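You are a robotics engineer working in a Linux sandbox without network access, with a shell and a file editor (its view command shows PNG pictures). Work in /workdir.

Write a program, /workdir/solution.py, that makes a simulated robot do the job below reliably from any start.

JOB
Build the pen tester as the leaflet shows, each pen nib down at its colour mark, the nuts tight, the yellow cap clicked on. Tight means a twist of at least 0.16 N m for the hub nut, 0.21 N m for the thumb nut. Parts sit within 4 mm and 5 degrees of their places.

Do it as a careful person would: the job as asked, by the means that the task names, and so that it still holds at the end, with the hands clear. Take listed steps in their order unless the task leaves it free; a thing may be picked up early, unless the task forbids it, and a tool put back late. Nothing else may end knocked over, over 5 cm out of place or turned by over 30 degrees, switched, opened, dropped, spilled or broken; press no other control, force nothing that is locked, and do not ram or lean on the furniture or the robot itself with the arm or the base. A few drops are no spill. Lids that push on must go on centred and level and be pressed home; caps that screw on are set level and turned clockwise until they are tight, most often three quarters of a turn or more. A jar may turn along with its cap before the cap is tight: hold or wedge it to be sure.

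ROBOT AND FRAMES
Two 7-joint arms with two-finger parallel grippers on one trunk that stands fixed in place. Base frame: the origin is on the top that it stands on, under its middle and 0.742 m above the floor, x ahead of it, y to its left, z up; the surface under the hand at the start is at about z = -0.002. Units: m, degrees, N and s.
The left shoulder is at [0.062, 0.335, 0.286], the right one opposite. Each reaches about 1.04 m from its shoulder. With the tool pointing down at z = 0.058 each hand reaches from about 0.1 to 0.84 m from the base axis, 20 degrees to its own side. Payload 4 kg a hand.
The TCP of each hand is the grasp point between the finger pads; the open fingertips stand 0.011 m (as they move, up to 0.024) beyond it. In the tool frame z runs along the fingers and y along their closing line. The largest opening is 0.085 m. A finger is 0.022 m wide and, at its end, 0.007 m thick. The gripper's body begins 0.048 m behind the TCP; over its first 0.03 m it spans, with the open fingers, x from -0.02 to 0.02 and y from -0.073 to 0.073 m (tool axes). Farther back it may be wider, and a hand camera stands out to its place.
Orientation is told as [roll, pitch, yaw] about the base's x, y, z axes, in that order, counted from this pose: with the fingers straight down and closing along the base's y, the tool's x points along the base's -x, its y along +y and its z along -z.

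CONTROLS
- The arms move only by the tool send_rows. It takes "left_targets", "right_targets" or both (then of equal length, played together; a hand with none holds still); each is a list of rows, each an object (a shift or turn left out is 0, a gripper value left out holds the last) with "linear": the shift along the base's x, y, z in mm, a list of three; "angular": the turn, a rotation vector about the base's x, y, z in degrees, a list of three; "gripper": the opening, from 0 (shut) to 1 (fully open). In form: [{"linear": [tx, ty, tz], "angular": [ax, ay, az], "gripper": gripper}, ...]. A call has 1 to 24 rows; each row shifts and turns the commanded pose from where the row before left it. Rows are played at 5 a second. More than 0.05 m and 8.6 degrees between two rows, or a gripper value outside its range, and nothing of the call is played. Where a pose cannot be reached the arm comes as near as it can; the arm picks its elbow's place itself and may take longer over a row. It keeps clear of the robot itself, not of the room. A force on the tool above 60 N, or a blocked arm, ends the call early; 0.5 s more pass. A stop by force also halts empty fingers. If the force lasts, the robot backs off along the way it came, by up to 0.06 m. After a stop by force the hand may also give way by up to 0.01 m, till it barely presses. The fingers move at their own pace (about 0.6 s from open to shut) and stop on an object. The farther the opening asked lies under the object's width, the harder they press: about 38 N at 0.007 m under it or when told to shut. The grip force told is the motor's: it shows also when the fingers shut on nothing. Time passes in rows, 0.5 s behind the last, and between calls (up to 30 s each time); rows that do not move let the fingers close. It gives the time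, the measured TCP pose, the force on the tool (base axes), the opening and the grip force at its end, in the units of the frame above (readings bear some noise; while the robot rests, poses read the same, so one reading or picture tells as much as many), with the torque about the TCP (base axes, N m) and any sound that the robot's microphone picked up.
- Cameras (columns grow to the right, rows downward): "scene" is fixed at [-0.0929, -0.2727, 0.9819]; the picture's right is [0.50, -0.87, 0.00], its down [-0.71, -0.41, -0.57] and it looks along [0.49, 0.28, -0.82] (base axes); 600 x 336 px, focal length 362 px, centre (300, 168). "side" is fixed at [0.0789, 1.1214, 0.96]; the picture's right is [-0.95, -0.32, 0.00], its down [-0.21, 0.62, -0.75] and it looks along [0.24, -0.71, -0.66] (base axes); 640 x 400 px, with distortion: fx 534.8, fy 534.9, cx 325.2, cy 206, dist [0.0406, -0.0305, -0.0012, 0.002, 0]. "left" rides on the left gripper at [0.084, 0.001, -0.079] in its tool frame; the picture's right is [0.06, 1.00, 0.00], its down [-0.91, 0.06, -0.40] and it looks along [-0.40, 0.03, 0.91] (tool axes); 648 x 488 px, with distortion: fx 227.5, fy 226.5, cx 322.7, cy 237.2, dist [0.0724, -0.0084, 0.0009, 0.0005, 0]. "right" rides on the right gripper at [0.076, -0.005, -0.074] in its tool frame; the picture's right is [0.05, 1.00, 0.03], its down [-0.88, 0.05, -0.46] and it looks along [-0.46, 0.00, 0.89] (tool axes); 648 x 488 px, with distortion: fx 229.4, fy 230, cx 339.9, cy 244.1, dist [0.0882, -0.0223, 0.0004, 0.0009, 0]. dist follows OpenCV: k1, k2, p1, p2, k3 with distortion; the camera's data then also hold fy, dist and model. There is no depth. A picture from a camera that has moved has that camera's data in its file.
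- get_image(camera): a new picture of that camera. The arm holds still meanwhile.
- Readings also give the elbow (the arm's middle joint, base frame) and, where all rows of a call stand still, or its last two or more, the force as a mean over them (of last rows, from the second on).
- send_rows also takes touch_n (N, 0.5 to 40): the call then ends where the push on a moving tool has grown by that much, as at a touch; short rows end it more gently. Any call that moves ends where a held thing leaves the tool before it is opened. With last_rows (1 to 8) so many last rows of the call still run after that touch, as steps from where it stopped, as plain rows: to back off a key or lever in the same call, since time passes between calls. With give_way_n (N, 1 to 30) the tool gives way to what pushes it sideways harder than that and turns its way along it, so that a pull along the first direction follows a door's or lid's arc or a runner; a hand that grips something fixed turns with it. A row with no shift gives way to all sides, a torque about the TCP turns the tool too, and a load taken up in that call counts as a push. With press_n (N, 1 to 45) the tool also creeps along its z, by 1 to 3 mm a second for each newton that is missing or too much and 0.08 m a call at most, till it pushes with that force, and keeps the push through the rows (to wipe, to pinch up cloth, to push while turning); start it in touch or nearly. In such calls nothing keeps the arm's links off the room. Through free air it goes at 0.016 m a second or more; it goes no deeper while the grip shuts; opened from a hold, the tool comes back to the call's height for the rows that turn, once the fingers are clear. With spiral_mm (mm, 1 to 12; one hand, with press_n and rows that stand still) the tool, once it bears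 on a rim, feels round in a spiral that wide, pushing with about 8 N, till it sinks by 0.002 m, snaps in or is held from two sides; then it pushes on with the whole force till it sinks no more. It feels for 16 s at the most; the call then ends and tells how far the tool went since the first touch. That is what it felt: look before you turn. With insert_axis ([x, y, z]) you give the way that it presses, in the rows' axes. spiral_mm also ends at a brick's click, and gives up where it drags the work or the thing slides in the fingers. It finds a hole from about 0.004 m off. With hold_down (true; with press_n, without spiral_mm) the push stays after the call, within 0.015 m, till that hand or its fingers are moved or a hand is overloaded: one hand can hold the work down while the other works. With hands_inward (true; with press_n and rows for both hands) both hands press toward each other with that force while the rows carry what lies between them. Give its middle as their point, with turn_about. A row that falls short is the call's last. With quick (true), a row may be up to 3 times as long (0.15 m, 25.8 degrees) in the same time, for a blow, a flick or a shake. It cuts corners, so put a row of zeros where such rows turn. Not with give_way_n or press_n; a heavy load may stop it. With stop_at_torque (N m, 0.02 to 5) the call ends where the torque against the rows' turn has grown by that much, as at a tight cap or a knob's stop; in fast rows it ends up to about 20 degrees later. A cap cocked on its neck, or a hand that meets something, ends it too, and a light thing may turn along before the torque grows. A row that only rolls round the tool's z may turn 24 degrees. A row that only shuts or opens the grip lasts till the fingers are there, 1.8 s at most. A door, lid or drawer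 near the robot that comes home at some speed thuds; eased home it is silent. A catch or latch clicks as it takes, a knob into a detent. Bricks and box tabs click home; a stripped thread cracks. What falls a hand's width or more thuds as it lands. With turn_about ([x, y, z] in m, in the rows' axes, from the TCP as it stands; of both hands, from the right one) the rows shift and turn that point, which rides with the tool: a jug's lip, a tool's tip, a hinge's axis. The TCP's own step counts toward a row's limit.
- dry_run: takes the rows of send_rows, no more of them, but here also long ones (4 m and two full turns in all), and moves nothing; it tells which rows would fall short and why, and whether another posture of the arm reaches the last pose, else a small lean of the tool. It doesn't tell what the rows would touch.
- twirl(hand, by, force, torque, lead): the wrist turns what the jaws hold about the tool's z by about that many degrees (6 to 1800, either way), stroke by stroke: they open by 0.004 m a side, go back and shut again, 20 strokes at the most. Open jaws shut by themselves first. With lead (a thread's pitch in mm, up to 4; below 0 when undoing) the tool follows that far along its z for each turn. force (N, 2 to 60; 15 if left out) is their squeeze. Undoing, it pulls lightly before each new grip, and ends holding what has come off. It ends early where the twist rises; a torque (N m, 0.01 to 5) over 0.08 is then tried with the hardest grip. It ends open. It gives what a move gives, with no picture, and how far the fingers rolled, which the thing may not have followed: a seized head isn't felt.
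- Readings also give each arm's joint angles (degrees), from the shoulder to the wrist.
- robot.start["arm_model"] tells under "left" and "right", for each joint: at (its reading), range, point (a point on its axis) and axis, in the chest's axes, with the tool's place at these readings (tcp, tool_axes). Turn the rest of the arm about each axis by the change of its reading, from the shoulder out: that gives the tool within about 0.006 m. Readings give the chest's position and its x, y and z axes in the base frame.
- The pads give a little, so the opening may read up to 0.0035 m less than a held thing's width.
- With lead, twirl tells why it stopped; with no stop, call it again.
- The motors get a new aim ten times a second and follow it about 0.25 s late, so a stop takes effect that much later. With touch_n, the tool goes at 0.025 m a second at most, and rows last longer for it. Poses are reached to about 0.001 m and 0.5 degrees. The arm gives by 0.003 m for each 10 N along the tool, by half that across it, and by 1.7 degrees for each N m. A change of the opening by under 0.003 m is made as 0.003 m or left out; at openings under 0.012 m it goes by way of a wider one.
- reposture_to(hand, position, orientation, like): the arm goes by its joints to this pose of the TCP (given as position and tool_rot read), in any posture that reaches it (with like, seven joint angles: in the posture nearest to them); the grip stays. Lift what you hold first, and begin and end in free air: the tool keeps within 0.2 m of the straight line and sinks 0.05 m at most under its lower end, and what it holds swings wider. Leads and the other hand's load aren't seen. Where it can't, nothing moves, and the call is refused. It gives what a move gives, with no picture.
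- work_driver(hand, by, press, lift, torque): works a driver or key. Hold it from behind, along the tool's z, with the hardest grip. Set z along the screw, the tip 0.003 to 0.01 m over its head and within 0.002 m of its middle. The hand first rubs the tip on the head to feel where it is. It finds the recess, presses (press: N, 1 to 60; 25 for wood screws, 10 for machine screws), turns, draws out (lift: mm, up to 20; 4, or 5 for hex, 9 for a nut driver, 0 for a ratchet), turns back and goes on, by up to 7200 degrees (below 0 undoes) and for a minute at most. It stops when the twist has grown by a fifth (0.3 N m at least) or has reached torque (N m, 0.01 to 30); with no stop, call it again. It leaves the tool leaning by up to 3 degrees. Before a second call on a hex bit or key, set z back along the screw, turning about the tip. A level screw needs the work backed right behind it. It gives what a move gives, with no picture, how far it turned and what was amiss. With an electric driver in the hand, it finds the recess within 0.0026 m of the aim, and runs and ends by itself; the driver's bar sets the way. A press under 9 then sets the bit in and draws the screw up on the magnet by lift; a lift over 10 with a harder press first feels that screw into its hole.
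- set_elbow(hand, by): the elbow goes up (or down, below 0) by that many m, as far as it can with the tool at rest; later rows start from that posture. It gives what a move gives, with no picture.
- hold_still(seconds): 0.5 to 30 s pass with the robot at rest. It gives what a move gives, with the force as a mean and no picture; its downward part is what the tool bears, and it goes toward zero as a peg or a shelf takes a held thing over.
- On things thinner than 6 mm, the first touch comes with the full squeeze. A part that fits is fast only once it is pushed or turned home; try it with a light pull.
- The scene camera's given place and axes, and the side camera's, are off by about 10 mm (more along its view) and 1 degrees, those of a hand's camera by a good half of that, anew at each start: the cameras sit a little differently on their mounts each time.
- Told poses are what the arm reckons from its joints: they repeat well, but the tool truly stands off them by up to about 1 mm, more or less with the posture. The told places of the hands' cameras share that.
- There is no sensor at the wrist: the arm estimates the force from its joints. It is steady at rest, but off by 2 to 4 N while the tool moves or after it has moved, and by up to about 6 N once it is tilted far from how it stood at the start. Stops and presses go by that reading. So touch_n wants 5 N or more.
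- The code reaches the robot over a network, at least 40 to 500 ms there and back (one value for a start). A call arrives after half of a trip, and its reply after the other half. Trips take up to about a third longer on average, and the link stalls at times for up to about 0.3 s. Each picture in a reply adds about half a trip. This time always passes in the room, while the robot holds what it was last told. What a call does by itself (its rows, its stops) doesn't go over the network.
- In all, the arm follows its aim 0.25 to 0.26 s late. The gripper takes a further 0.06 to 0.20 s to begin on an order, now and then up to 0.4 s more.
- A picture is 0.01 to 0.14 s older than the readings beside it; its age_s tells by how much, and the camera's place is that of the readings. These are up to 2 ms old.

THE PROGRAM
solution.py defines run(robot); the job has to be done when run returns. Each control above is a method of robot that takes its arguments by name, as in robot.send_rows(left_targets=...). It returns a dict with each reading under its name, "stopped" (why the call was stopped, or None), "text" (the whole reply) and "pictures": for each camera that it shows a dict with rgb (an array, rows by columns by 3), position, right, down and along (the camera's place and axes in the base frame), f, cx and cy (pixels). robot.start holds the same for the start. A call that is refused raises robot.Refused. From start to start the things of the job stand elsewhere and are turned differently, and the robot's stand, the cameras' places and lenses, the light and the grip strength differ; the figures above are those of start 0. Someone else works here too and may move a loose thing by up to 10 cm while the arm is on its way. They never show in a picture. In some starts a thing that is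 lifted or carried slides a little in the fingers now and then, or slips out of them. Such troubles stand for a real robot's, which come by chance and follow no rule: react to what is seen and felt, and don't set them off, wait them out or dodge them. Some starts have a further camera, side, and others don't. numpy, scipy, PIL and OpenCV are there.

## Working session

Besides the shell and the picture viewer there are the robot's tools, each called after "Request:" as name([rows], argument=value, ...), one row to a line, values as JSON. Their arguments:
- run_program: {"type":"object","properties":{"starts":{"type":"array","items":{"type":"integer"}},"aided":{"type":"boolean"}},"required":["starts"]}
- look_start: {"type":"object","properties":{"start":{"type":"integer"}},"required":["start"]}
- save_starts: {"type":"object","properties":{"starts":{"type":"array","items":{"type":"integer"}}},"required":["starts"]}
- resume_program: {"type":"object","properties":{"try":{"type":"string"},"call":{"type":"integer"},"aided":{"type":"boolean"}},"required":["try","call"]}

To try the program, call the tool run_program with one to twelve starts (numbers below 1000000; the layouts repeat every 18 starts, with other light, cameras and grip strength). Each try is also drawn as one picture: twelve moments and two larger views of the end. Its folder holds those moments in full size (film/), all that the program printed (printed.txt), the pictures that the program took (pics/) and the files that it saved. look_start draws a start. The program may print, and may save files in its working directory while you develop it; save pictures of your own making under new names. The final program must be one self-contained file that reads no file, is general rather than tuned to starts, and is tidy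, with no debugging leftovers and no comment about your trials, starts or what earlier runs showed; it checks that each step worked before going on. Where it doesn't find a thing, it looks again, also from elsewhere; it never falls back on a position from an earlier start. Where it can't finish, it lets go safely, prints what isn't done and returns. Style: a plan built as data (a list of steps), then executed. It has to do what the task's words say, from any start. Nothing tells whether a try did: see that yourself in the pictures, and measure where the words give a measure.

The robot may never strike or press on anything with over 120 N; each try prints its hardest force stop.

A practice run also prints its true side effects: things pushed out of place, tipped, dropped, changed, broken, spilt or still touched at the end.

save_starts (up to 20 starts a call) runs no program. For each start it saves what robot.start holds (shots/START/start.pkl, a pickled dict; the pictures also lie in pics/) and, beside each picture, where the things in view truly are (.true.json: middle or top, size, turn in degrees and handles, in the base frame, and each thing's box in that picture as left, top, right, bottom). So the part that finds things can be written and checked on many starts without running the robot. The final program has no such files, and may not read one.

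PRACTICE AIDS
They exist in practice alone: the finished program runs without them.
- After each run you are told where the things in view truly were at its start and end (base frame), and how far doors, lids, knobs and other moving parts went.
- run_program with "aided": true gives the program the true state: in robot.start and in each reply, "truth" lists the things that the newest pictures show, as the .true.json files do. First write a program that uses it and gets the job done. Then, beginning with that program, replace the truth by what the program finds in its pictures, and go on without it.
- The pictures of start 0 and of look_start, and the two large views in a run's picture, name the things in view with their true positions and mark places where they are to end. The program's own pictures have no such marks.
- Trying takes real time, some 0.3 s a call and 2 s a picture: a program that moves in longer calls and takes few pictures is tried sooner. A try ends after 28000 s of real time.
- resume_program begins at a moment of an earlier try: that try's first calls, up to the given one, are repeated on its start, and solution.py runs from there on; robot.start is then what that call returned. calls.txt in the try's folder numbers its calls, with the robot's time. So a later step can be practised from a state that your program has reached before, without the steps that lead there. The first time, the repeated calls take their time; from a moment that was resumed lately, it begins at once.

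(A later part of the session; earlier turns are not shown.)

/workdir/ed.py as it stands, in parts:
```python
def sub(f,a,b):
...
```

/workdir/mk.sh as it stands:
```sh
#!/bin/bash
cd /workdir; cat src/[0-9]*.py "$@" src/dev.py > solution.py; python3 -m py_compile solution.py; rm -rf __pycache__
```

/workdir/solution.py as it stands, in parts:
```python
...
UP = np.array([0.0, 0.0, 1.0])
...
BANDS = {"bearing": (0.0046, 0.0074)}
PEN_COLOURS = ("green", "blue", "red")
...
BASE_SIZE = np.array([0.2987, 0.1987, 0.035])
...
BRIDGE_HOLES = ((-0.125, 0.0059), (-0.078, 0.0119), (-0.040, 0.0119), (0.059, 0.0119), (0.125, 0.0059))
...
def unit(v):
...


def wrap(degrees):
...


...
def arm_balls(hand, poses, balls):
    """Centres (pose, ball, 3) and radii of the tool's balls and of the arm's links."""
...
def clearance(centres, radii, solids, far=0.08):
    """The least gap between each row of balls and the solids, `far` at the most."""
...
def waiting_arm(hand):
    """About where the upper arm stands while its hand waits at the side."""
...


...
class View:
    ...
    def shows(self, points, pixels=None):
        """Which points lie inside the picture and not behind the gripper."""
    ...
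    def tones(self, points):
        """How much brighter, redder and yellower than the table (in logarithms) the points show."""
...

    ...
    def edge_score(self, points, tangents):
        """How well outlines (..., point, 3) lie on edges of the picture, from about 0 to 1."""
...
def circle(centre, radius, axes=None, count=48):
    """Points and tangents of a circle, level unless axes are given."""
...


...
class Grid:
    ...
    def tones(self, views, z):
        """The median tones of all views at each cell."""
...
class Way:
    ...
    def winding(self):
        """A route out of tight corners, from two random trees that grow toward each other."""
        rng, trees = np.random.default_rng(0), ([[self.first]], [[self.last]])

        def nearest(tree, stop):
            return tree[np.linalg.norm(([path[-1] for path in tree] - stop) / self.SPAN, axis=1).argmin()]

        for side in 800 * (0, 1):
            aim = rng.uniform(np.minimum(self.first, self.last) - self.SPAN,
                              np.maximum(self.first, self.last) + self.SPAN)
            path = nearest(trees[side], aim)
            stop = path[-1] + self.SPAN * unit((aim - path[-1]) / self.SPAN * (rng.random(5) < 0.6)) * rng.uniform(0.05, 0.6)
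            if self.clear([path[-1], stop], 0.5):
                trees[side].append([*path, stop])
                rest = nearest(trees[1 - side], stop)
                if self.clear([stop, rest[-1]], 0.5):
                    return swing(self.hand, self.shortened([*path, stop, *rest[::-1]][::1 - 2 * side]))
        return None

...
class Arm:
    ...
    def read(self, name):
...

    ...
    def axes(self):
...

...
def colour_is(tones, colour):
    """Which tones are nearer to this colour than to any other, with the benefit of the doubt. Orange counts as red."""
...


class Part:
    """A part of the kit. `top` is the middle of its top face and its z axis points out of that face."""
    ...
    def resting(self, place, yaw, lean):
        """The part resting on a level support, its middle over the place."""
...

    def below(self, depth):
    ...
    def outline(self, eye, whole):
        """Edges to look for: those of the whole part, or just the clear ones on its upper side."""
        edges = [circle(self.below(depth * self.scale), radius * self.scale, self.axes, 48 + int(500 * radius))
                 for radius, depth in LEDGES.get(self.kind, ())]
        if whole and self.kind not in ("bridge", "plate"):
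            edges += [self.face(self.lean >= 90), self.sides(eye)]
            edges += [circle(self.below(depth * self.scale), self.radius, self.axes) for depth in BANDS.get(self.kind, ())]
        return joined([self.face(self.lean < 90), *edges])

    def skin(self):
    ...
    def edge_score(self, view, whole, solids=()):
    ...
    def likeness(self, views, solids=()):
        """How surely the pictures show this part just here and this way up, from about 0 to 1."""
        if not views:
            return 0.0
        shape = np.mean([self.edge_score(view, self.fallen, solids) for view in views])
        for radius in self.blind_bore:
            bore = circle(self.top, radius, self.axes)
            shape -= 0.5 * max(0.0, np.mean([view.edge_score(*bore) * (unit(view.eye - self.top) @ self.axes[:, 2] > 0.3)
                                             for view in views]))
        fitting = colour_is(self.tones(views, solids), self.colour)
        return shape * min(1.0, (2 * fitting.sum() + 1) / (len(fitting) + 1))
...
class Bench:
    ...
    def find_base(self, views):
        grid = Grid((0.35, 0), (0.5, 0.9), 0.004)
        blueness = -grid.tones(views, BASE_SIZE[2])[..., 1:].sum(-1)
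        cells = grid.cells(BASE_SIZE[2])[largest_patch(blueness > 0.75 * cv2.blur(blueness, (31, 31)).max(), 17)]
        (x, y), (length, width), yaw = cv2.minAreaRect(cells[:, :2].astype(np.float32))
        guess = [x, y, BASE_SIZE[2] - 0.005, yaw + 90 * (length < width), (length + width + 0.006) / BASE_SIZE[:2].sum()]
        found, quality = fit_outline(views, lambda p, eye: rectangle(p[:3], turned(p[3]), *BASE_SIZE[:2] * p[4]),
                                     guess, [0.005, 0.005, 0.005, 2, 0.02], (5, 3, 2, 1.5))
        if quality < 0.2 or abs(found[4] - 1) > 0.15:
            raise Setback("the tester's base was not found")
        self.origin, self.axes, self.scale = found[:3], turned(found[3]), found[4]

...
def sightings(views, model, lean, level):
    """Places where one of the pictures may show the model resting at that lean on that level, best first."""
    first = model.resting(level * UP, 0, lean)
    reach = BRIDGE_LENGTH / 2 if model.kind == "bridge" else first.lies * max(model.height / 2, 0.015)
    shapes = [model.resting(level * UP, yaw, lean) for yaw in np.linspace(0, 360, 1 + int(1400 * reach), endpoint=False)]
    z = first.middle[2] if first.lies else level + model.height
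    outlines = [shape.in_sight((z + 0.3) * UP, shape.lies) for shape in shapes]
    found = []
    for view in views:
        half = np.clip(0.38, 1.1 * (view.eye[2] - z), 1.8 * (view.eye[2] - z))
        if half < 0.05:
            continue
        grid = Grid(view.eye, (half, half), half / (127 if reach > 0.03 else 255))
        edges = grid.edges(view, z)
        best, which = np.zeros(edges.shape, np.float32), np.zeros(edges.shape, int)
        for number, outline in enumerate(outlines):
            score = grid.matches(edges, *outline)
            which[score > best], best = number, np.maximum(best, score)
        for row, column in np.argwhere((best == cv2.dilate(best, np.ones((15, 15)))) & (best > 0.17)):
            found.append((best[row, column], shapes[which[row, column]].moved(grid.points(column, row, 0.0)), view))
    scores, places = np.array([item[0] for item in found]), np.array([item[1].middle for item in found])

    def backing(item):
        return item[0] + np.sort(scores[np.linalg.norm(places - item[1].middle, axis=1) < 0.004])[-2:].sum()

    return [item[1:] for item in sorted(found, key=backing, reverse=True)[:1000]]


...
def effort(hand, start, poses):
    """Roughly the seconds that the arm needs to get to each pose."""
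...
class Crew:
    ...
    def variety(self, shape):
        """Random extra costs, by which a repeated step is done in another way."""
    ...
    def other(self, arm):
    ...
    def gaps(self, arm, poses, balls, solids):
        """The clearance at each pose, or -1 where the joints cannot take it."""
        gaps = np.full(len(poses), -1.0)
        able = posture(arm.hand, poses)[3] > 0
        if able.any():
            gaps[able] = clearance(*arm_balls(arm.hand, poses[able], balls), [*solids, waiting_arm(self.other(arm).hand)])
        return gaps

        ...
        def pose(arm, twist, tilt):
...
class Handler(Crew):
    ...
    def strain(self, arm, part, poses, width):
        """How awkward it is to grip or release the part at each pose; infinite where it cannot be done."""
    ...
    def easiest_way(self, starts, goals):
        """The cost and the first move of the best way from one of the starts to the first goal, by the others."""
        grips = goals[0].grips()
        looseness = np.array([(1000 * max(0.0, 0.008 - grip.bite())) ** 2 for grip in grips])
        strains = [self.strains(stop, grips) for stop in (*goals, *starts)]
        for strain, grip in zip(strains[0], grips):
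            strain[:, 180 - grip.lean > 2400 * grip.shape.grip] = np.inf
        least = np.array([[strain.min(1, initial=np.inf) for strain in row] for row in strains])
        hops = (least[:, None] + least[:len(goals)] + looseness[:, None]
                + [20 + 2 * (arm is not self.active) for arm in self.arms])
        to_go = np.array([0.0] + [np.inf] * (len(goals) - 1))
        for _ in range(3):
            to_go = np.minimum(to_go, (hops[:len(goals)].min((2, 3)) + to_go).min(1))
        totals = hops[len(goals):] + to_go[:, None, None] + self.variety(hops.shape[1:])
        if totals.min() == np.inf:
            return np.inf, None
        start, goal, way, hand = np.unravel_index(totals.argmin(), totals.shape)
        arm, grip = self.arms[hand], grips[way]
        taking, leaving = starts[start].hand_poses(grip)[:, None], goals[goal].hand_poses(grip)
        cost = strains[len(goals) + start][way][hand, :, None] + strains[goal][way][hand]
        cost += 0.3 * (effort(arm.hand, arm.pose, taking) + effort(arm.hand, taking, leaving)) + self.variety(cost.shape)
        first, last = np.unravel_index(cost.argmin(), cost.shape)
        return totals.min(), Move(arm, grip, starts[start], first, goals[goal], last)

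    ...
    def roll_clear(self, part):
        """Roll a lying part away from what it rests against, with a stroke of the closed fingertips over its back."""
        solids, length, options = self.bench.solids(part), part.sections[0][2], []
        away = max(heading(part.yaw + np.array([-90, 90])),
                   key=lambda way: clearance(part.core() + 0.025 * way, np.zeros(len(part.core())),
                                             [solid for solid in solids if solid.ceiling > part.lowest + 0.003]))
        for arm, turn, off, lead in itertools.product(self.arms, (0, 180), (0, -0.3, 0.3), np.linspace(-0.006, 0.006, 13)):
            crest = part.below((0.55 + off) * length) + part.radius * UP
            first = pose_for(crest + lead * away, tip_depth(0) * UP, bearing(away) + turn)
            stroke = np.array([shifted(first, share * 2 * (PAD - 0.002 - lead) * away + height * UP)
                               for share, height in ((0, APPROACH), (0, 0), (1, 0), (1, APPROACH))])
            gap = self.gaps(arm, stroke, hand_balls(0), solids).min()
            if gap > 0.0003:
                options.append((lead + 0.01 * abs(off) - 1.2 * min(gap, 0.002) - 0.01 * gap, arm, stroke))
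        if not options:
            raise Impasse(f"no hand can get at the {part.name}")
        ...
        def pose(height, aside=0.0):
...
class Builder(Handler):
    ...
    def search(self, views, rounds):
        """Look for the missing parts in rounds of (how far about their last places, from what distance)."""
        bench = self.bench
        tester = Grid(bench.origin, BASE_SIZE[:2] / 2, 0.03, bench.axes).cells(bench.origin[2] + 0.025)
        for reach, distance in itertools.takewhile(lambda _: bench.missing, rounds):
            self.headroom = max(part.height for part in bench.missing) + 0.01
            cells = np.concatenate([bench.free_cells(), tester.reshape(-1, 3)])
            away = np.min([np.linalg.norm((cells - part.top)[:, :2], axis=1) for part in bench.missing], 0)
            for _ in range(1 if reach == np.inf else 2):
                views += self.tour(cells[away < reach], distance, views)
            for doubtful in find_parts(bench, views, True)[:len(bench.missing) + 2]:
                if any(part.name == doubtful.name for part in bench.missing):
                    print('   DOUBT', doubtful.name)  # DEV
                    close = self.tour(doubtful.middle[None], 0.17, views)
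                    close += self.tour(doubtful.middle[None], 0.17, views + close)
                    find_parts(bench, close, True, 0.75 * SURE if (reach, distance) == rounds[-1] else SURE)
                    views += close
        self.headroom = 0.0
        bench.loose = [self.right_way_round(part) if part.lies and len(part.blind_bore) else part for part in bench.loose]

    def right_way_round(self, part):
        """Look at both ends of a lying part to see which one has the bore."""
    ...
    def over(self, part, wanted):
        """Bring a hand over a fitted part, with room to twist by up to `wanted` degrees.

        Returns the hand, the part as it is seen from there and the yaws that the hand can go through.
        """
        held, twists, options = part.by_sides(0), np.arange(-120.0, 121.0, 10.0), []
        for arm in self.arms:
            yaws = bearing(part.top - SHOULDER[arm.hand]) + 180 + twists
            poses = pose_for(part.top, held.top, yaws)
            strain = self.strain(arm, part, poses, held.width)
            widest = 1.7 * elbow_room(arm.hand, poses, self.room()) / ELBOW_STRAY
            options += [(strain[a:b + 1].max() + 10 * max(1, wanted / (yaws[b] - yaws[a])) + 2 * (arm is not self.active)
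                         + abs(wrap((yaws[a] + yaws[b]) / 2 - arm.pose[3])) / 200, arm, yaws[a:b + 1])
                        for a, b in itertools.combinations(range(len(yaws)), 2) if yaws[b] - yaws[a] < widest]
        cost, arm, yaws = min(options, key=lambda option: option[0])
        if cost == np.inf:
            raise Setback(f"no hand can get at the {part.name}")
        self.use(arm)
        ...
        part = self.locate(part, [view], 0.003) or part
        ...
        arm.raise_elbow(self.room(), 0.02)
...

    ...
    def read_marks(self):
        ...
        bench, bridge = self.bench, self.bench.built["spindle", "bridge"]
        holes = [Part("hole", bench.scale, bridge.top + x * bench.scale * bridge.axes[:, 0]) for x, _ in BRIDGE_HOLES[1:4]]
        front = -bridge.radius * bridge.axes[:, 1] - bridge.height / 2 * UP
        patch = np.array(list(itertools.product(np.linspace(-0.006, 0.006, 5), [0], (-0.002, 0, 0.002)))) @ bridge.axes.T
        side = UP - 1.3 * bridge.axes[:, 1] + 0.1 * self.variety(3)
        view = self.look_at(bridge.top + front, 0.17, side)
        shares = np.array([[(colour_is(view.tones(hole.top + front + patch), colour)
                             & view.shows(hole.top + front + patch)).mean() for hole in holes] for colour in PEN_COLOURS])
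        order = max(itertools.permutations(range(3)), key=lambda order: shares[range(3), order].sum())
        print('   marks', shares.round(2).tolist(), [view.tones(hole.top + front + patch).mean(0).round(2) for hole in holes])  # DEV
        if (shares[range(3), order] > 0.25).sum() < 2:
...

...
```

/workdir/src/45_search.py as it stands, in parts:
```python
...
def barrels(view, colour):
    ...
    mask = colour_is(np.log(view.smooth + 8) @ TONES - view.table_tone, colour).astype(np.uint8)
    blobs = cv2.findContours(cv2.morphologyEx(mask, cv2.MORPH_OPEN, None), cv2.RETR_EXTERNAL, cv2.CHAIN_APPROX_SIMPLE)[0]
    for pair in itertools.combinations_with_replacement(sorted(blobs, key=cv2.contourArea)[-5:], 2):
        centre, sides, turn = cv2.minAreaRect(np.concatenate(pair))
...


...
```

```bash
cd /workdir && cat src/20_vision.py; awk 'length>120 && !/# DEV$/ {print FILENAME":"FNR": "length}' src/[0-9]*.py
```

```text
# ---------------------------------------------------------------------------
# Pictures
# ---------------------------------------------------------------------------

def sample(image, pixels):
    """Interpolated values of an image at an array of [column, row] places."""
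    flat = pixels.reshape(-1, 2).astype(np.float32)
    padded = np.concatenate([flat, np.zeros((1024 - len(flat) % 1024, 2), np.float32)]).reshape(-1, 1024, 2)
    values = cv2.remap(image, padded, None, cv2.INTER_LINEAR, borderMode=cv2.BORDER_REPLICATE)
    return values.reshape(-1, *image.shape[2:])[:len(flat)].reshape(pixels.shape[:-1] + image.shape[2:])


class View:
    """A hand camera's picture, with the places of the camera and the tool when it was taken."""

    def __init__(self, picture, arm):
        self.rgb, self.hand, self.fix, self.table_tone = picture["rgb"], arm.hand, arm.camera_fix, arm.table_tone
        self.tcp, self.tool, self.opening = arm.position, arm.axes, arm.opening
        self.focal = np.array([picture["f"], picture.get("fy", picture["f"])], float)
        self.centre = np.array([picture["cx"], picture["cy"]], float)
        self.dist = np.array(picture.get("dist", np.zeros(5)), float)
        self.told_eye = np.array(picture["position"], float)
        told = np.column_stack([picture["right"], picture["down"], picture["along"]])
        self.told_axes = Rotation.from_matrix(told).as_matrix()

    def place(self, fix):
        """The camera's place and axes with a mounting error (shift, turn) taken out."""
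        return self.told_eye + self.told_axes @ fix[:3], self.told_axes @ cv2.Rodrigues(fix[3:])[0]

    @property
    def eye(self):
        return self.place(self.fix)[0]

    @property
    def smooth(self):
        return cv2.GaussianBlur(self.rgb.astype(np.float32), (0, 0), 0.7)

    def features(self):
        """Rays (camera axes) and descriptors of small spots that can be recognised elsewhere."""
        sift = cv2.SIFT_create(900, contrastThreshold=0.015, enable_precise_upscale=True)
        spots, codes = sift.detectAndCompute(cv2.cvtColor(self.rgb, cv2.COLOR_RGB2GRAY), None)
        small = [i for i, spot in enumerate(spots) if spot.size < 8]
        if len(small) < 2:
            return None
        return self.rays(np.array([spots[i].pt for i in small])), codes[small]

    def rays(self, pixels):
        matrix = np.array([[self.focal[0], 0, self.centre[0]], [0, self.focal[1], self.centre[1]], [0, 0, 1]])
        flat = cv2.undistortPointsIter(pixels.reshape(-1, 1, 2), matrix, self.dist, None, None, (3, 30, 1e-9))
        return unit(np.column_stack([flat[:, 0], np.ones(len(flat))]))

    def project(self, points):
        eye, axes = self.place(self.fix)
        local = (points - eye) @ axes
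        depth = np.maximum(local[..., 2], 1e-3)
        x, y = np.clip(local[..., 0] / depth, -3, 3), np.clip(local[..., 1] / depth, -3, 3)
        r = np.minimum(x * x + y * y, 2.5)
        k1, k2, p1, p2, k3 = self.dist
        grow = 1 + r * (k1 + r * (k2 + r * k3))
        return self.centre + self.focal * np.stack([x * grow + 2 * p1 * x * y + p2 * (r + 2 * x * x),
                                                    y * grow + p1 * (r + 2 * y * y) + 2 * p2 * x * y], -1)

    def shows(self, points, pixels=None):
        """Which points lie inside the picture and not behind the gripper."""
        pixels = self.project(points) if pixels is None else pixels
        rows, columns = self.rgb.shape[:2]
        seen = ((pixels[..., 0] > 3) & (pixels[..., 0] < columns - 4)
                & (pixels[..., 1] > 3) & (pixels[..., 1] < rows - 4))
        eye, way = (self.eye - self.tcp) @ self.tool, (points - self.eye) @ self.tool
        for face in (-0.012, 0.012):
            share = (face - eye[0]) / np.minimum(way[..., 0], -1e-6)
            out = np.abs(eye[1] + share * way[..., 1]) - self.opening / 2
            up = tip_depth(self.opening) - eye[2] - share * way[..., 2]
            finger = (up > -0.002) & (out > -0.0015) & ((out < 0.015) | (up > 0.032))
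            seen &= ~((share < 1.05) & (finger | (up > 0.06) | ((up > 0.047) & (out > 0.042 - up))))
        return seen

    def tones(self, points):
        """How much brighter, redder and yellower than the table (in logarithms) the points show."""
        return np.log(sample(self.smooth, self.project(points)) + 8) @ TONES - self.table_tone

    def across(self, points, tangents):
        """Pixels of points on edges, and the directions across those edges in the picture."""
        pixels = self.project(points)
        along = unit(self.project(points + 1e-4 * tangents) - pixels)
        return pixels, along[..., ::-1] * [1, -1]

    def edge_score(self, points, tangents):
        """How well outlines (..., point, 3) lie on edges of the picture, from about 0 to 1."""
        pixels, normal = self.across(points, tangents)
        over, along = (np.linalg.norm(sample(self.smooth, pixels + way) - sample(self.smooth, pixels - way), axis=-1)
                       for way in (0.75 * normal, 0.75 * normal[..., ::-1] * [1, -1]))
        seen = self.shows(points, pixels)
        score = seen * (over - along) / (over + along + 15)
        return score.sum(-1) / np.maximum(seen.sum(-1), 0.6 * seen.shape[-1])

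    def find_edges(self, points, tangents, reach):
        """The best edge within `reach` pixels across each point: pixels, normals and weights."""
        pixels, normal = self.across(points, tangents)
        steps = np.arange(-reach - 1, reach + 1.01, 0.5)
        profile = sample(self.smooth, pixels[:, None] + steps[:, None] * normal[:, None])
        slope = np.linalg.norm(profile[:, 2:] - profile[:, :-2], axis=-1)
        before, here, after = slope[:, :-2], slope[:, 1:-1], slope[:, 2:]
        peaks = here * (here >= before) * (here > after)
        best = np.arange(len(points)), np.argmax(np.sqrt(peaks) * np.exp(-0.5 * (steps[2:-2] / reach) ** 2), 1)
        bend = np.minimum(before - 2 * here + after, -1e-6)[best]
        offset = steps[2:-2][best[1]] + np.clip(0.25 * (before - after)[best] / bend, -0.5, 0.5)
        weight = peaks[best] ** 2 / (peaks[best] ** 2 + 100) * self.shows(points, pixels)
        return pixels + offset[:, None] * normal, normal, weight


def circle(centre, radius, axes=None, count=48):
    """Points and tangents of a circle, level unless axes are given."""
    axes = np.eye(3) if axes is None else axes
    angles = np.linspace(0, 360, count, endpoint=False)
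    return centre + radius * heading(angles) @ axes.T, heading(angles + 90) @ axes.T


def segment(a, b, count=24):
    return a + np.linspace(0.04, 0.96, count)[:, None] * (b - a), np.tile(unit(b - a), (count, 1))


def joined(outlines):
    return tuple(np.concatenate(arrays) for arrays in zip(*outlines))


def rectangle(centre, axes, length, width):
    corners = centre + np.array([[1, 1, 0], [-1, 1, 0], [-1, -1, 0], [1, -1, 0]]) * [length / 2, width / 2, 0] @ axes.T
    return joined(segment(a, b, count) for a, b, count in zip(corners, np.roll(corners, -1, 0), (48, 24, 48, 24)))


def hidden(eye, points, solids):
    """Which points the solids hide from the eye(s)."""
    way = eye - points
    trail = points + np.linspace(0.03, 0.75, 25).reshape(-1, *[1] * way.ndim) ** 1.5 * way
    covered = np.zeros(way.shape[:-1], bool)
    beads = trail.reshape(len(trail), -1, 3)
    middles = beads.mean(1)
    spread = np.linalg.norm(beads - middles[:, None], axis=-1).max(1)
    for solid in solids:
        near = solid.distance(middles) < spread
        if near.any():
            covered |= solid.distance(trail[near]).min(0) < 0
    return covered


def fit_outline(views, outline, guess, spread, reaches=(4, 2, 1.5), solids=()):
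    """Fit outline(parameters, eye) -> (points, tangents) to the pictures' edges.

    `spread` tells how far each parameter may be from its guess. Returns the parameters and the
    share of the visible outline that lies on edges.
    """
    guess, spread = np.array(guess, float), np.array(spread, float)
    clear = [~hidden(view.eye, outline(guess, view.eye)[0], solids) for view in views]
    x, unity = np.zeros(len(guess)), np.eye(len(guess))
    for reach in reaches:
        edges = [view.find_edges(*outline(guess + x * spread, view.eye), reach) for view in views]
        weight = np.concatenate([edge[2] * free for edge, free in zip(edges, clear)])

        def misses(at):
            return np.concatenate([((view.project(outline(guess + at * spread, view.eye)[0]) - pixels) * normal).sum(1)
                                   for view, (pixels, normal, _) in zip(views, edges)])

        miss = misses(x)
        slopes = np.column_stack([(misses(x + 0.01 * e) - miss) / 0.01 for e in unity])
        step = np.zeros(len(x))
        for soft in np.geomspace(reach, 0.4, 6):
            trust = weight / (1 + ((miss + slopes @ step) / soft) ** 2)
            step = -np.linalg.solve(slopes.T * trust @ slopes + unity, slopes.T @ (trust * miss) + x)
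        x += step
    seen = sum((view.shows(outline(guess + x * spread, view.eye)[0]) & free).sum() for view, free in zip(views, clear))
    return guess + x * spread, (weight * (np.abs(misses(x)) < 0.8)).sum() / max(seen, 0.4 * len(clear[0]))


def match_spots(views):
    """Spots that two views share: the two views' numbers and the ray in each camera's axes."""
    found = []
    for (i, a), (j, b) in itertools.combinations(enumerate(views), 2):
        if a.features is None or b.features is None or np.linalg.norm(a.told_eye - b.told_eye) < 0.04:
            continue
        pairs = [(m.queryIdx, m.trainIdx) for m, rival in cv2.BFMatcher().knnMatch(a.features[1], b.features[1], 2)
                 if m.distance < 0.75 * rival.distance]
        first, second = np.array(pairs, int).reshape(-1, 2).T
        ray_a, ray_b = a.features[0][first], b.features[0][second]
        spots, gap, angle = meet(a.told_eye, ray_a @ a.told_axes.T, b.told_eye, ray_b @ b.told_axes.T)
        good = ((np.abs(gap) < 0.03) & (angle > 0.12) & (np.abs(spots[:, 2] - 0.13) < 0.2)
                & a.shows(spots) & b.shows(spots))
        found.append((np.full(good.sum(), i), np.full(good.sum(), j), ray_a[good], ray_b[good]))
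    return joined(found)


def meet(eye_a, ray_a, eye_b, ray_b):
    """Where pairs of rays pass nearest, the gap between them there, and the sine of their angle."""
    normal = np.cross(ray_a, ray_b)
    angle = np.maximum(np.linalg.norm(normal, axis=-1), 1e-6)
    apart = eye_b - eye_a
    far = (np.cross(apart, ray_b) * normal).sum(-1) / angle ** 2
    return eye_a + far[:, None] * ray_a, (apart * normal).sum(-1) / angle, angle


def calibrate(views):
    """Find both cameras' mounting errors from shared spots. Returns the spots' places."""
    first, second, ray_a, ray_b = match_spots(views)
    slots = {hand: slice(6 * n, 6 * n + 6) for n, hand in enumerate(SIDE)}

    def sights(x):
        eyes, axes = map(np.array, zip(*(view.place(x[slots[view.hand]]) for view in views)))
        return (eyes[first], np.einsum("nij,nj->ni", axes[first], ray_a),
                eyes[second], np.einsum("nij,nj->ni", axes[second], ray_b))

    def misses(x, soft):
        gap = meet(*sights(x))[1] / soft
        return np.concatenate([np.sign(gap) * np.sqrt(np.log1p(gap * gap)) * soft / 0.001, x / 0.008])

    x = np.zeros(12)
    for soft in (0.01, 0.003, 0.001):
        x = least_squares(misses, x, args=(soft,), x_scale=1e-3, ftol=1e-4).x
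    for view in views:
        view.fix[:] = x[slots[view.hand]]
    spots, gap, angle = meet(*sights(x))
    return spots[(np.abs(gap) < 0.0012) & (angle > 0.2)]


def balance(views):
    """Find the table's colour in each camera from the ground before the robot."""
    ground = Grid((0.25, 0), (0.2, 0.45), 0.03).cells(0.0)
    for hand in SIDE:
        own = [view for view in views if view.hand == hand]
        own[0].table_tone += np.median(np.concatenate([view.tones(ground)[view.shows(ground)] for view in own]), 0)


class Grid:
    """A level patch of the room, cut into cells, into which pictures are redrawn as seen from above."""

    def __init__(self, centre, half, step, axes=None):
        self.centre, self.step = np.array([centre[0], centre[1], 0.0]), step
        self.axes = np.eye(3) if axes is None else axes
        self.size = tuple(8 * math.ceil(reach / step / 4) for reach in half)

    def points(self, columns, rows, z):
        x, y = (columns - (self.size[0] - 1) / 2) * self.step, (rows - (self.size[1] - 1) / 2) * self.step
        return self.centre + np.stack([x, y, 0 * x + z], -1) @ self.axes.T

    def cells(self, z, every=1):
        return self.points(*np.meshgrid(*(np.arange((every - 1) / 2, n, every) for n in self.size)), z)

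    def redraw(self, view, z):
        """The picture laid onto the plane at height z, and its pixels per metre (0 where it shows nothing)."""
        points = self.cells(z, 4)
        pixels, way = view.project(points), view.eye - points
        detail = view.shows(points, pixels) * view.focal[0] * np.maximum(way[..., 2], 0) / (way ** 2).sum(-1)
        pixels, detail = (cv2.resize(a.astype(np.float32), self.size) for a in (pixels, detail))
        return cv2.remap(view.smooth, pixels, None, cv2.INTER_LINEAR, borderMode=cv2.BORDER_REPLICATE), detail

    def tones(self, views, z):
        """The median tones of all views at each cell."""
        layers = []
        for view in views:
            image, detail = self.redraw(view, z)
            layers.append(np.where(detail[..., None] > 50, np.log(image + 8) @ TONES - view.table_tone, np.inf))
        layers = np.sort(layers, 0)
        middle = np.take_along_axis(layers, np.isfinite(layers).sum(0)[None] // 2, 0)[0]
        return np.where(np.isfinite(middle), middle, 0).astype(np.float32)

    def edges(self, view, z):
        """The spectrum of the edge directions on the plane at height z, taken as complex doubled angles."""
        image, detail = self.redraw(view, z)
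        image = cv2.GaussianBlur(image, (0, 0), 0.6)
        dx, dy = (cv2.Scharr(image, -1, *order, scale=1 / 32) for order in ((1, 0), (0, 1)))
        xx, yy, xy = (np.einsum("ijk,ijk->ij", a, b) for a, b in ((dx, dx), (dy, dy), (dx, dy)))
        return fft.fft2((xx - yy + 2j * xy) * (detail > 50) / (xx + yy + 30))

    def matches(self, edges, points, tangents):
        """How well an outline about the origin fits the edge directions when moved to each cell."""
        columns, rows = ((points @ self.axes)[:, :2] / self.step).round().astype(int).T
        doubled = -((tangents @ self.axes)[:, :2] @ [1, 1j]) ** 2
        kernel = np.zeros(edges.shape, np.complex64)
        np.add.at(kernel, (rows, columns), doubled / np.abs(doubled).sum())
        return fft.ifft2(edges * fft.fft2(kernel).conj()).real
src/30_arm.py:95: 125
src/35_part.py:187: 123
src/35_part.py:289: 121
src/40_bench.py:42: 121
src/45_search.py:9: 121
src/45_search.py:57: 121
src/50_crew.py:49: 122
src/55_handling.py:78: 121
src/55_handling.py:128: 123
src/60_builder.py:59: 122
src/60_builder.py:129: 121
src/60_builder.py:218: 123
src/60_builder.py:220: 121
src/60_builder.py:224: 122
```

```bash
cd /workdir && python3 - <<'E'
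from ed import *
sub('30','''            stop = path[-1] + self.SPAN * unit((aim - path[-1]) / self.SPAN * (rng.random(5) < 0.6)) * rng.uniform(0.05, 0.6)
''','''            way = unit((aim - path[-1]) / self.SPAN * (rng.random(5) < 0.6))
            stop = path[-1] + self.SPAN * way * rng.uniform(0.05, 0.6)
''')
sub('35','''            edges += [circle(self.below(depth * self.scale), self.radius, self.axes) for depth in BANDS.get(self.kind, ())]
''','''            edges += [circle(self.below(depth * self.scale), self.radius, self.axes)
                      for depth in BANDS.get(self.kind, ())]
''')
sub('35','''            bore = circle(self.top, radius, self.axes)
            shape -= 0.5 * max(0.0, np.mean([view.edge_score(*bore) * (unit(view.eye - self.top) @ self.axes[:, 2] > 0.3)
                                             for view in views]))
''','''            on_top = [view.edge_score(*circle(self.top, radius, self.axes))
                      * (unit(view.eye - self.top) @ self.axes[:, 2] > 0.3) for view in views]
            shape -= 0.5 * max(0.0, np.mean(on_top))
''')
sub('40','''        guess = [x, y, BASE_SIZE[2] - 0.005, yaw + 90 * (length < width), (length + width + 0.006) / BASE_SIZE[:2].sum()]
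''','''        scale = (length + width + 0.006) / BASE_SIZE[:2].sum()
        guess = [x, y, BASE_SIZE[2] - 0.005, yaw + 90 * (length < width), scale]
''')
sub('45','''    shapes = [model.resting(level * UP, yaw, lean) for yaw in np.linspace(0, 360, 1 + int(1400 * reach), endpoint=False)]
''','''    yaws = np.linspace(0, 360, 1 + int(1400 * reach), endpoint=False)
    shapes = [model.resting(level * UP, yaw, lean) for yaw in yaws]
''')
sub('50','''            gaps[able] = clearance(*arm_balls(arm.hand, poses[able], balls), [*solids, waiting_arm(self.other(arm).hand)])
''','''            solids = [*solids, waiting_arm(self.other(arm).hand)]
            gaps[able] = clearance(*arm_balls(arm.hand, poses[able], balls), solids)
''')
sub('55','''        cost += 0.3 * (effort(arm.hand, arm.pose, taking) + effort(arm.hand, taking, leaving)) + self.variety(cost.shape)
        first, last = np.unravel_index(cost.argmin(), cost.shape)
''','''        cost += 0.3 * (effort(arm.hand, arm.pose, taking) + effort(arm.hand, taking, leaving))
        first, last = np.unravel_index(np.argmin(cost + self.variety(cost.shape)), cost.shape)
''')
sub('55','''        for arm, turn, off, lead in itertools.product(self.arms, (0, 180), (0, -0.3, 0.3), np.linspace(-0.006, 0.006, 13)):
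''','''        leads = np.linspace(-0.006, 0.006, 13)
        for arm, turn, off, lead in itertools.product(self.arms, (0, 180), (0, -0.3, 0.3), leads):
''')
sub('60','''        bench.loose = [self.right_way_round(part) if part.lies and len(part.blind_bore) else part for part in bench.loose]
''','''        bench.loose = [self.right_way_round(part) if part.lies and len(part.blind_bore) else part
                       for part in bench.loose]
''')
sub('60','''            options += [(strain[a:b + 1].max() + 10 * max(1, wanted / (yaws[b] - yaws[a])) + 2 * (arm is not self.active)
                         + abs(wrap((yaws[a] + yaws[b]) / 2 - arm.pose[3])) / 200, arm, yaws[a:b + 1])
''','''            options += [(strain[a:b + 1].max() + 10 * max(1, wanted / (yaws[b] - yaws[a]))
                         + abs(wrap((yaws[a] + yaws[b]) / 2 - arm.pose[3])) / 200, arm, yaws[a:b + 1])
''')
sub('60','''            strain = self.strain(arm, part, poses, held.width)
''','''            strain = self.strain(arm, part, poses, held.width) + 2 * (arm is not self.active)
''')
sub('60','''        holes = [Part("hole", bench.scale, bridge.top + x * bench.scale * bridge.axes[:, 0]) for x, _ in BRIDGE_HOLES[1:4]]
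''','''        holes = [Part("hole", bench.scale, bridge.top + x * bench.scale * bridge.axes[:, 0])
                 for x, _ in BRIDGE_HOLES[1:4]]
''')
sub('60','''        patch = np.array(list(itertools.product(np.linspace(-0.006, 0.006, 5), [0], (-0.002, 0, 0.002)))) @ bridge.axes.T
''','''        patch = np.array(list(itertools.product(np.linspace(-0.006, 0.006, 5), [0], (-0.002, 0, 0.002))))
        marks = [hole.top + front + patch @ bridge.axes.T for hole in holes]
''')
sub('60','''        shares = np.array([[(colour_is(view.tones(hole.top + front + patch), colour)
                             & view.shows(hole.top + front + patch)).mean() for hole in holes] for colour in PEN_COLOURS])
''','''        shares = np.array([[(colour_is(view.tones(mark), colour) & view.shows(mark)).mean() for mark in marks]
                           for colour in PEN_COLOURS])
''')
sub('60','''[view.tones(hole.top + front + patch).mean(0).round(2) for hole in holes]''','''[view.tones(mark).mean(0).round(2) for mark in marks]''')
E
cat > final.py <<'E'
import glob,py_compile
parts=['\n'.join(l for l in open(f).read().split('\n') if not l.endswith('# DEV')).strip('\n') for f in sorted(glob.glob('/workdir/src/[0-9]*.py'))]
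open('/workdir/solution.py','w').write('\n\n\n'.join(parts)+'\n')
compile(open('/workdir/solution.py').read(),'solution.py','exec')
E
awk 'length>120 && !/# DEV$/ {print FILENAME":"FNR": "length}' src/[0-9]*.py; python3 final.py; wc solution.py; python3 -m pyflakes solution.py 2>&1 | head; grep -n "REC\|NOTES\|tell(\|DEV\|true_" solution.py; grep -h "   marks" runs/02[012]*/log.txt | cut -c1-70 | sort | uniq -c | sort -rn | head -30; cat src/dev.py
```

```text
src/45_search.py:58: 121
  2068  12830 110220 solution.py
python3.13: No module named pyflakes
     18    marks [[0.0, 0.0, 1.0], [0.0, 1.0, 0.0], [1.0, 0.0, 0.0]] [array([-
      1    marks [[0.0, 0.0, 0.67], [0.0, 0.67, 0.0], [0.87, 0.0, 0.0]] [array


# ----- development harness (not part of the final program) -----
import pickle, time, traceback, zlib, base64, builtins, os, io, sys
np.set_printoptions(suppress=True, precision=4, linewidth=220)
_LOG=[]; NOTES=[]; CKPT={}
def print(*a,**k):
    if not _LOG: _LOG.append(open('log.txt','w'))
    builtins.print(*a,file=_LOG[0],flush=True)
LAST=[""]
class GaveUp(BaseException): pass
def tell(s,e=None):
    LAST.append(s)
    if not (DROP and 'slipped' in s): builtins.print(s[:110])
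    if e and not isinstance(e,Setback): print(traceback.format_exc())
    if DROP and isinstance(e,Impasse): raise GaveUp()
DROP=globals().get('DROP'); SKIP=set()
if DROP:
    _carry=Builder.carry_out; _pick=Builder.pick
    def carry(b,step):
        try: return _carry(b,step)
        except GaveUp:
            print('   TRUTH',[(t['name'],t['centre'],t['tilt']) for t in REC.things.values()])
            if step.part in('bearing','plate','pillar','bridge',None): raise
            SKIP.add(step.part if step.part=='hub nut' else step.place); b.bench.missing=[]; b.headroom=0; return True
    def pick(b,move):
        REC.drop=RNG[0].uniform(0,1.1)*np.linalg.norm(move.goal.top-move.start.top) if RNG[0].random()<DROP.get(move.start.kind,0)*(b.tries<3) else None
        REC.b=b; _pick(b,move)
    Builder.carry_out=carry; Builder.pick=pick; RNG=[]
class _P(pickle.Pickler):
    def persistent_id(s,o):
        if isinstance(o,Recorder): return 'robot'
        if isinstance(o,type) and globals().get(o.__name__) is o and o.__name__!='Rotation': return o.__name__
class _U(pickle.Unpickler):
    def persistent_load(s,n): return REC if n=='robot' else globals()[n]
def dumps(o):
    f=io.BytesIO(); _P(f,4).dump(o); return f.getvalue()
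def checkpoint(b,step):
    if b.bench: CKPT[REC.n]=dumps((b,PLAN.index(step)))
    if globals().get('STOP_AT')==PLAN.index(step): raise GaveUp()
    if DROP and b.tries>=7: raise GaveUp()
    REC.things={}
    return DROP and (step.action in('tighten','click') or step.part in SKIP or step.place in SKIP)
def restore(b):
    if 'STATE' not in globals(): return b,0
    b,k=_U(io.BytesIO(zlib.decompress(base64.b64decode(STATE)))).load()
    for a in b.arms: a.reply=REC.start
    if b.tries: b.recover()
    return b,k
_NAME={'drive wheel':'wheel','thrust bearing':'bearing','test plate':'plate','pillar':'pillar','pen bridge':'bridge','guide bush':'bush','test pen':'pen','pen weight':'weight','shaft cap':'cap'}
def true_slide(arm):
    p=arm.to_room(arm.held); T=[t for t in REC.truth or [] if _NAME.get(t['name'])==p.kind and np.linalg.norm(t['centre']-p.middle)<0.03]
    return ('TRUE',((T[0]['centre']-p.middle)@arm.axes*1000).round(1).tolist(),T[0]['tilt']) if T else ''
class Recorder:
    def __init__(s, robot):
        s.robot=robot; s.start=robot.start; s.Refused=robot.Refused; s.log=[('start',{},robot.start)]; s.truth=robot.start.get('truth'); s.n=0; s.t=0; s.drop=None; s.things={}
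    def __getattr__(s,name):
        if name.startswith('__'): raise AttributeError(name)
        def f(**k):
            s.n+=1
            if s.drop is not None and name=='send_rows' and len(k)==1 and s.b.move.arm.held and s.b.move.arm.hand+'_targets' in k:
                rows=[*k.values()][0]
                for i,row in enumerate(rows[:18]):
                    s.drop-=np.linalg.norm(row.get('linear',[0]))/1000
                    if s.drop<0:
                        rows[:]=(rows+[{},{},{},{},{}])[:i+6]; row['gripper']=(s.b.move.arm.held.width+0.014)/0.085; rows[i+3]['gripper']=0.0
                        s.robot.send_rows(**k); rows[:]=[{'gripper':0.0}]; s.drop=None; print('   FORCED'); break
            try: r=getattr(s.robot,name)(**k)
            except s.Refused as e:
                s.log.append((name,k,str(e))); print(f'  #{s.n} {name} REFUSED {e}'); raise
            s.log.append((name,k,r))
            if name=='get_image':
                s.truth=r.get('truth'); s.things.update({(t['name'],*np.round(t['centre'],2)):t for t in s.truth or [] if t['tilt']>5}); print(f'  #{s.n} pic {k["camera"]}')
                s.log[-1]=(name,k,{**r,'pictures':{c:{**p,'rgb':None} for c,p in r['pictures'].items()}})
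            elif name=='dry_run': print(f'  #{s.n} dry {r["text"][:200]}')
            else:
                h=k.get('hand') or ('left' if 'left_targets' in k else 'right'); s.t=r['t']
                rows=k.get(h+'_targets',[])
                d=np.sum([x.get('linear',[0,0,0]) for x in rows],0) if rows else ''
                o={a:b for a,b in k.items() if not a.endswith('targets') and a not in('hand','like','position','orientation','insert_axis')}
                g=[round(float(x['gripper'])*85,1) for x in rows if 'gripper' in x][:1]
                extra=[l.replace('; the commanded pose is now the measured one','') for l in r['text'].split('\n') if not l.startswith(('t:','left_','right_','left joints','right joints','chest','stops so'))]
                extra=[l for l in extra if not l.startswith('hardest') or l not in LAST and not LAST.insert(0,l)]
                print(f"  #{s.n} t{r['t']} {h[0]} {name if name!='send_rows' else len(rows)} {np.round(d,1) if rows else ''} {g or ''} {o or ''} -> {r[h+'_position']} {r[h+'_tool_rot']} F{r[h+'_wrist_force']} M{r[h+'_moment'][2]} w{r[h+'_grip_width']} g{r[h+'_finger_force']} q{np.round(r[h+'_joint angles']).astype(int).tolist()} {extra or ''}")
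            return r
        return f
_run=run
def run(robot):
    global REC
    REC=Recorder(robot); t=time.time(); c=time.process_time()
    if DROP: RNG.append(np.random.default_rng(int(abs(sum(robot.start['left_position'])+sum(robot.start['pictures']['left']['position']))*1e6)))
    try: _run(REC)
    except GaveUp: builtins.print('gave up')
    except Exception: print(traceback.format_exc()); builtins.print(traceback.format_exc()[-300:])
    finally:
        pickle.dump(REC.log,open('log.pkl','wb')); pickle.dump(CKPT,open('ckpt.pkl','wb')); open('notes.pkl','wb').write(dumps(NOTES))
        builtins.print('real',round(time.time()-t),'cpu',round(time.process_time()-c))
```

```bash
cd /workdir && python3 - <<'E'
from ed import *
sub('45','''    blobs = cv2.findContours(cv2.morphologyEx(mask, cv2.MORPH_OPEN, None), cv2.RETR_EXTERNAL, cv2.CHAIN_APPROX_SIMPLE)[0]
''','''    mask = cv2.morphologyEx(mask, cv2.MORPH_OPEN, None)
    blobs = cv2.findContours(mask, cv2.RETR_EXTERNAL, cv2.CHAIN_APPROX_SIMPLE)[0]
''')
E
./mk.sh; ls runs | sed 's/.*start//' | sort -n | uniq | tr '\n' ' '; df -h /workdir | tail -1; du -sh runs
```

```text
0 3 9 16 17 18 19 20 23 27 33 34 35 36 37 38 40 41 42 43 44 45 46 47 48 49 50 51 52 53 54 55 56 57 58 59 60 61 62 65 68 69 71 72 73 74 75 76 77 78 79 82 84 87 89 90 91 92 93 95 /dev/vda        252G  8.7G   73G  11% /
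7.1G	runs
```

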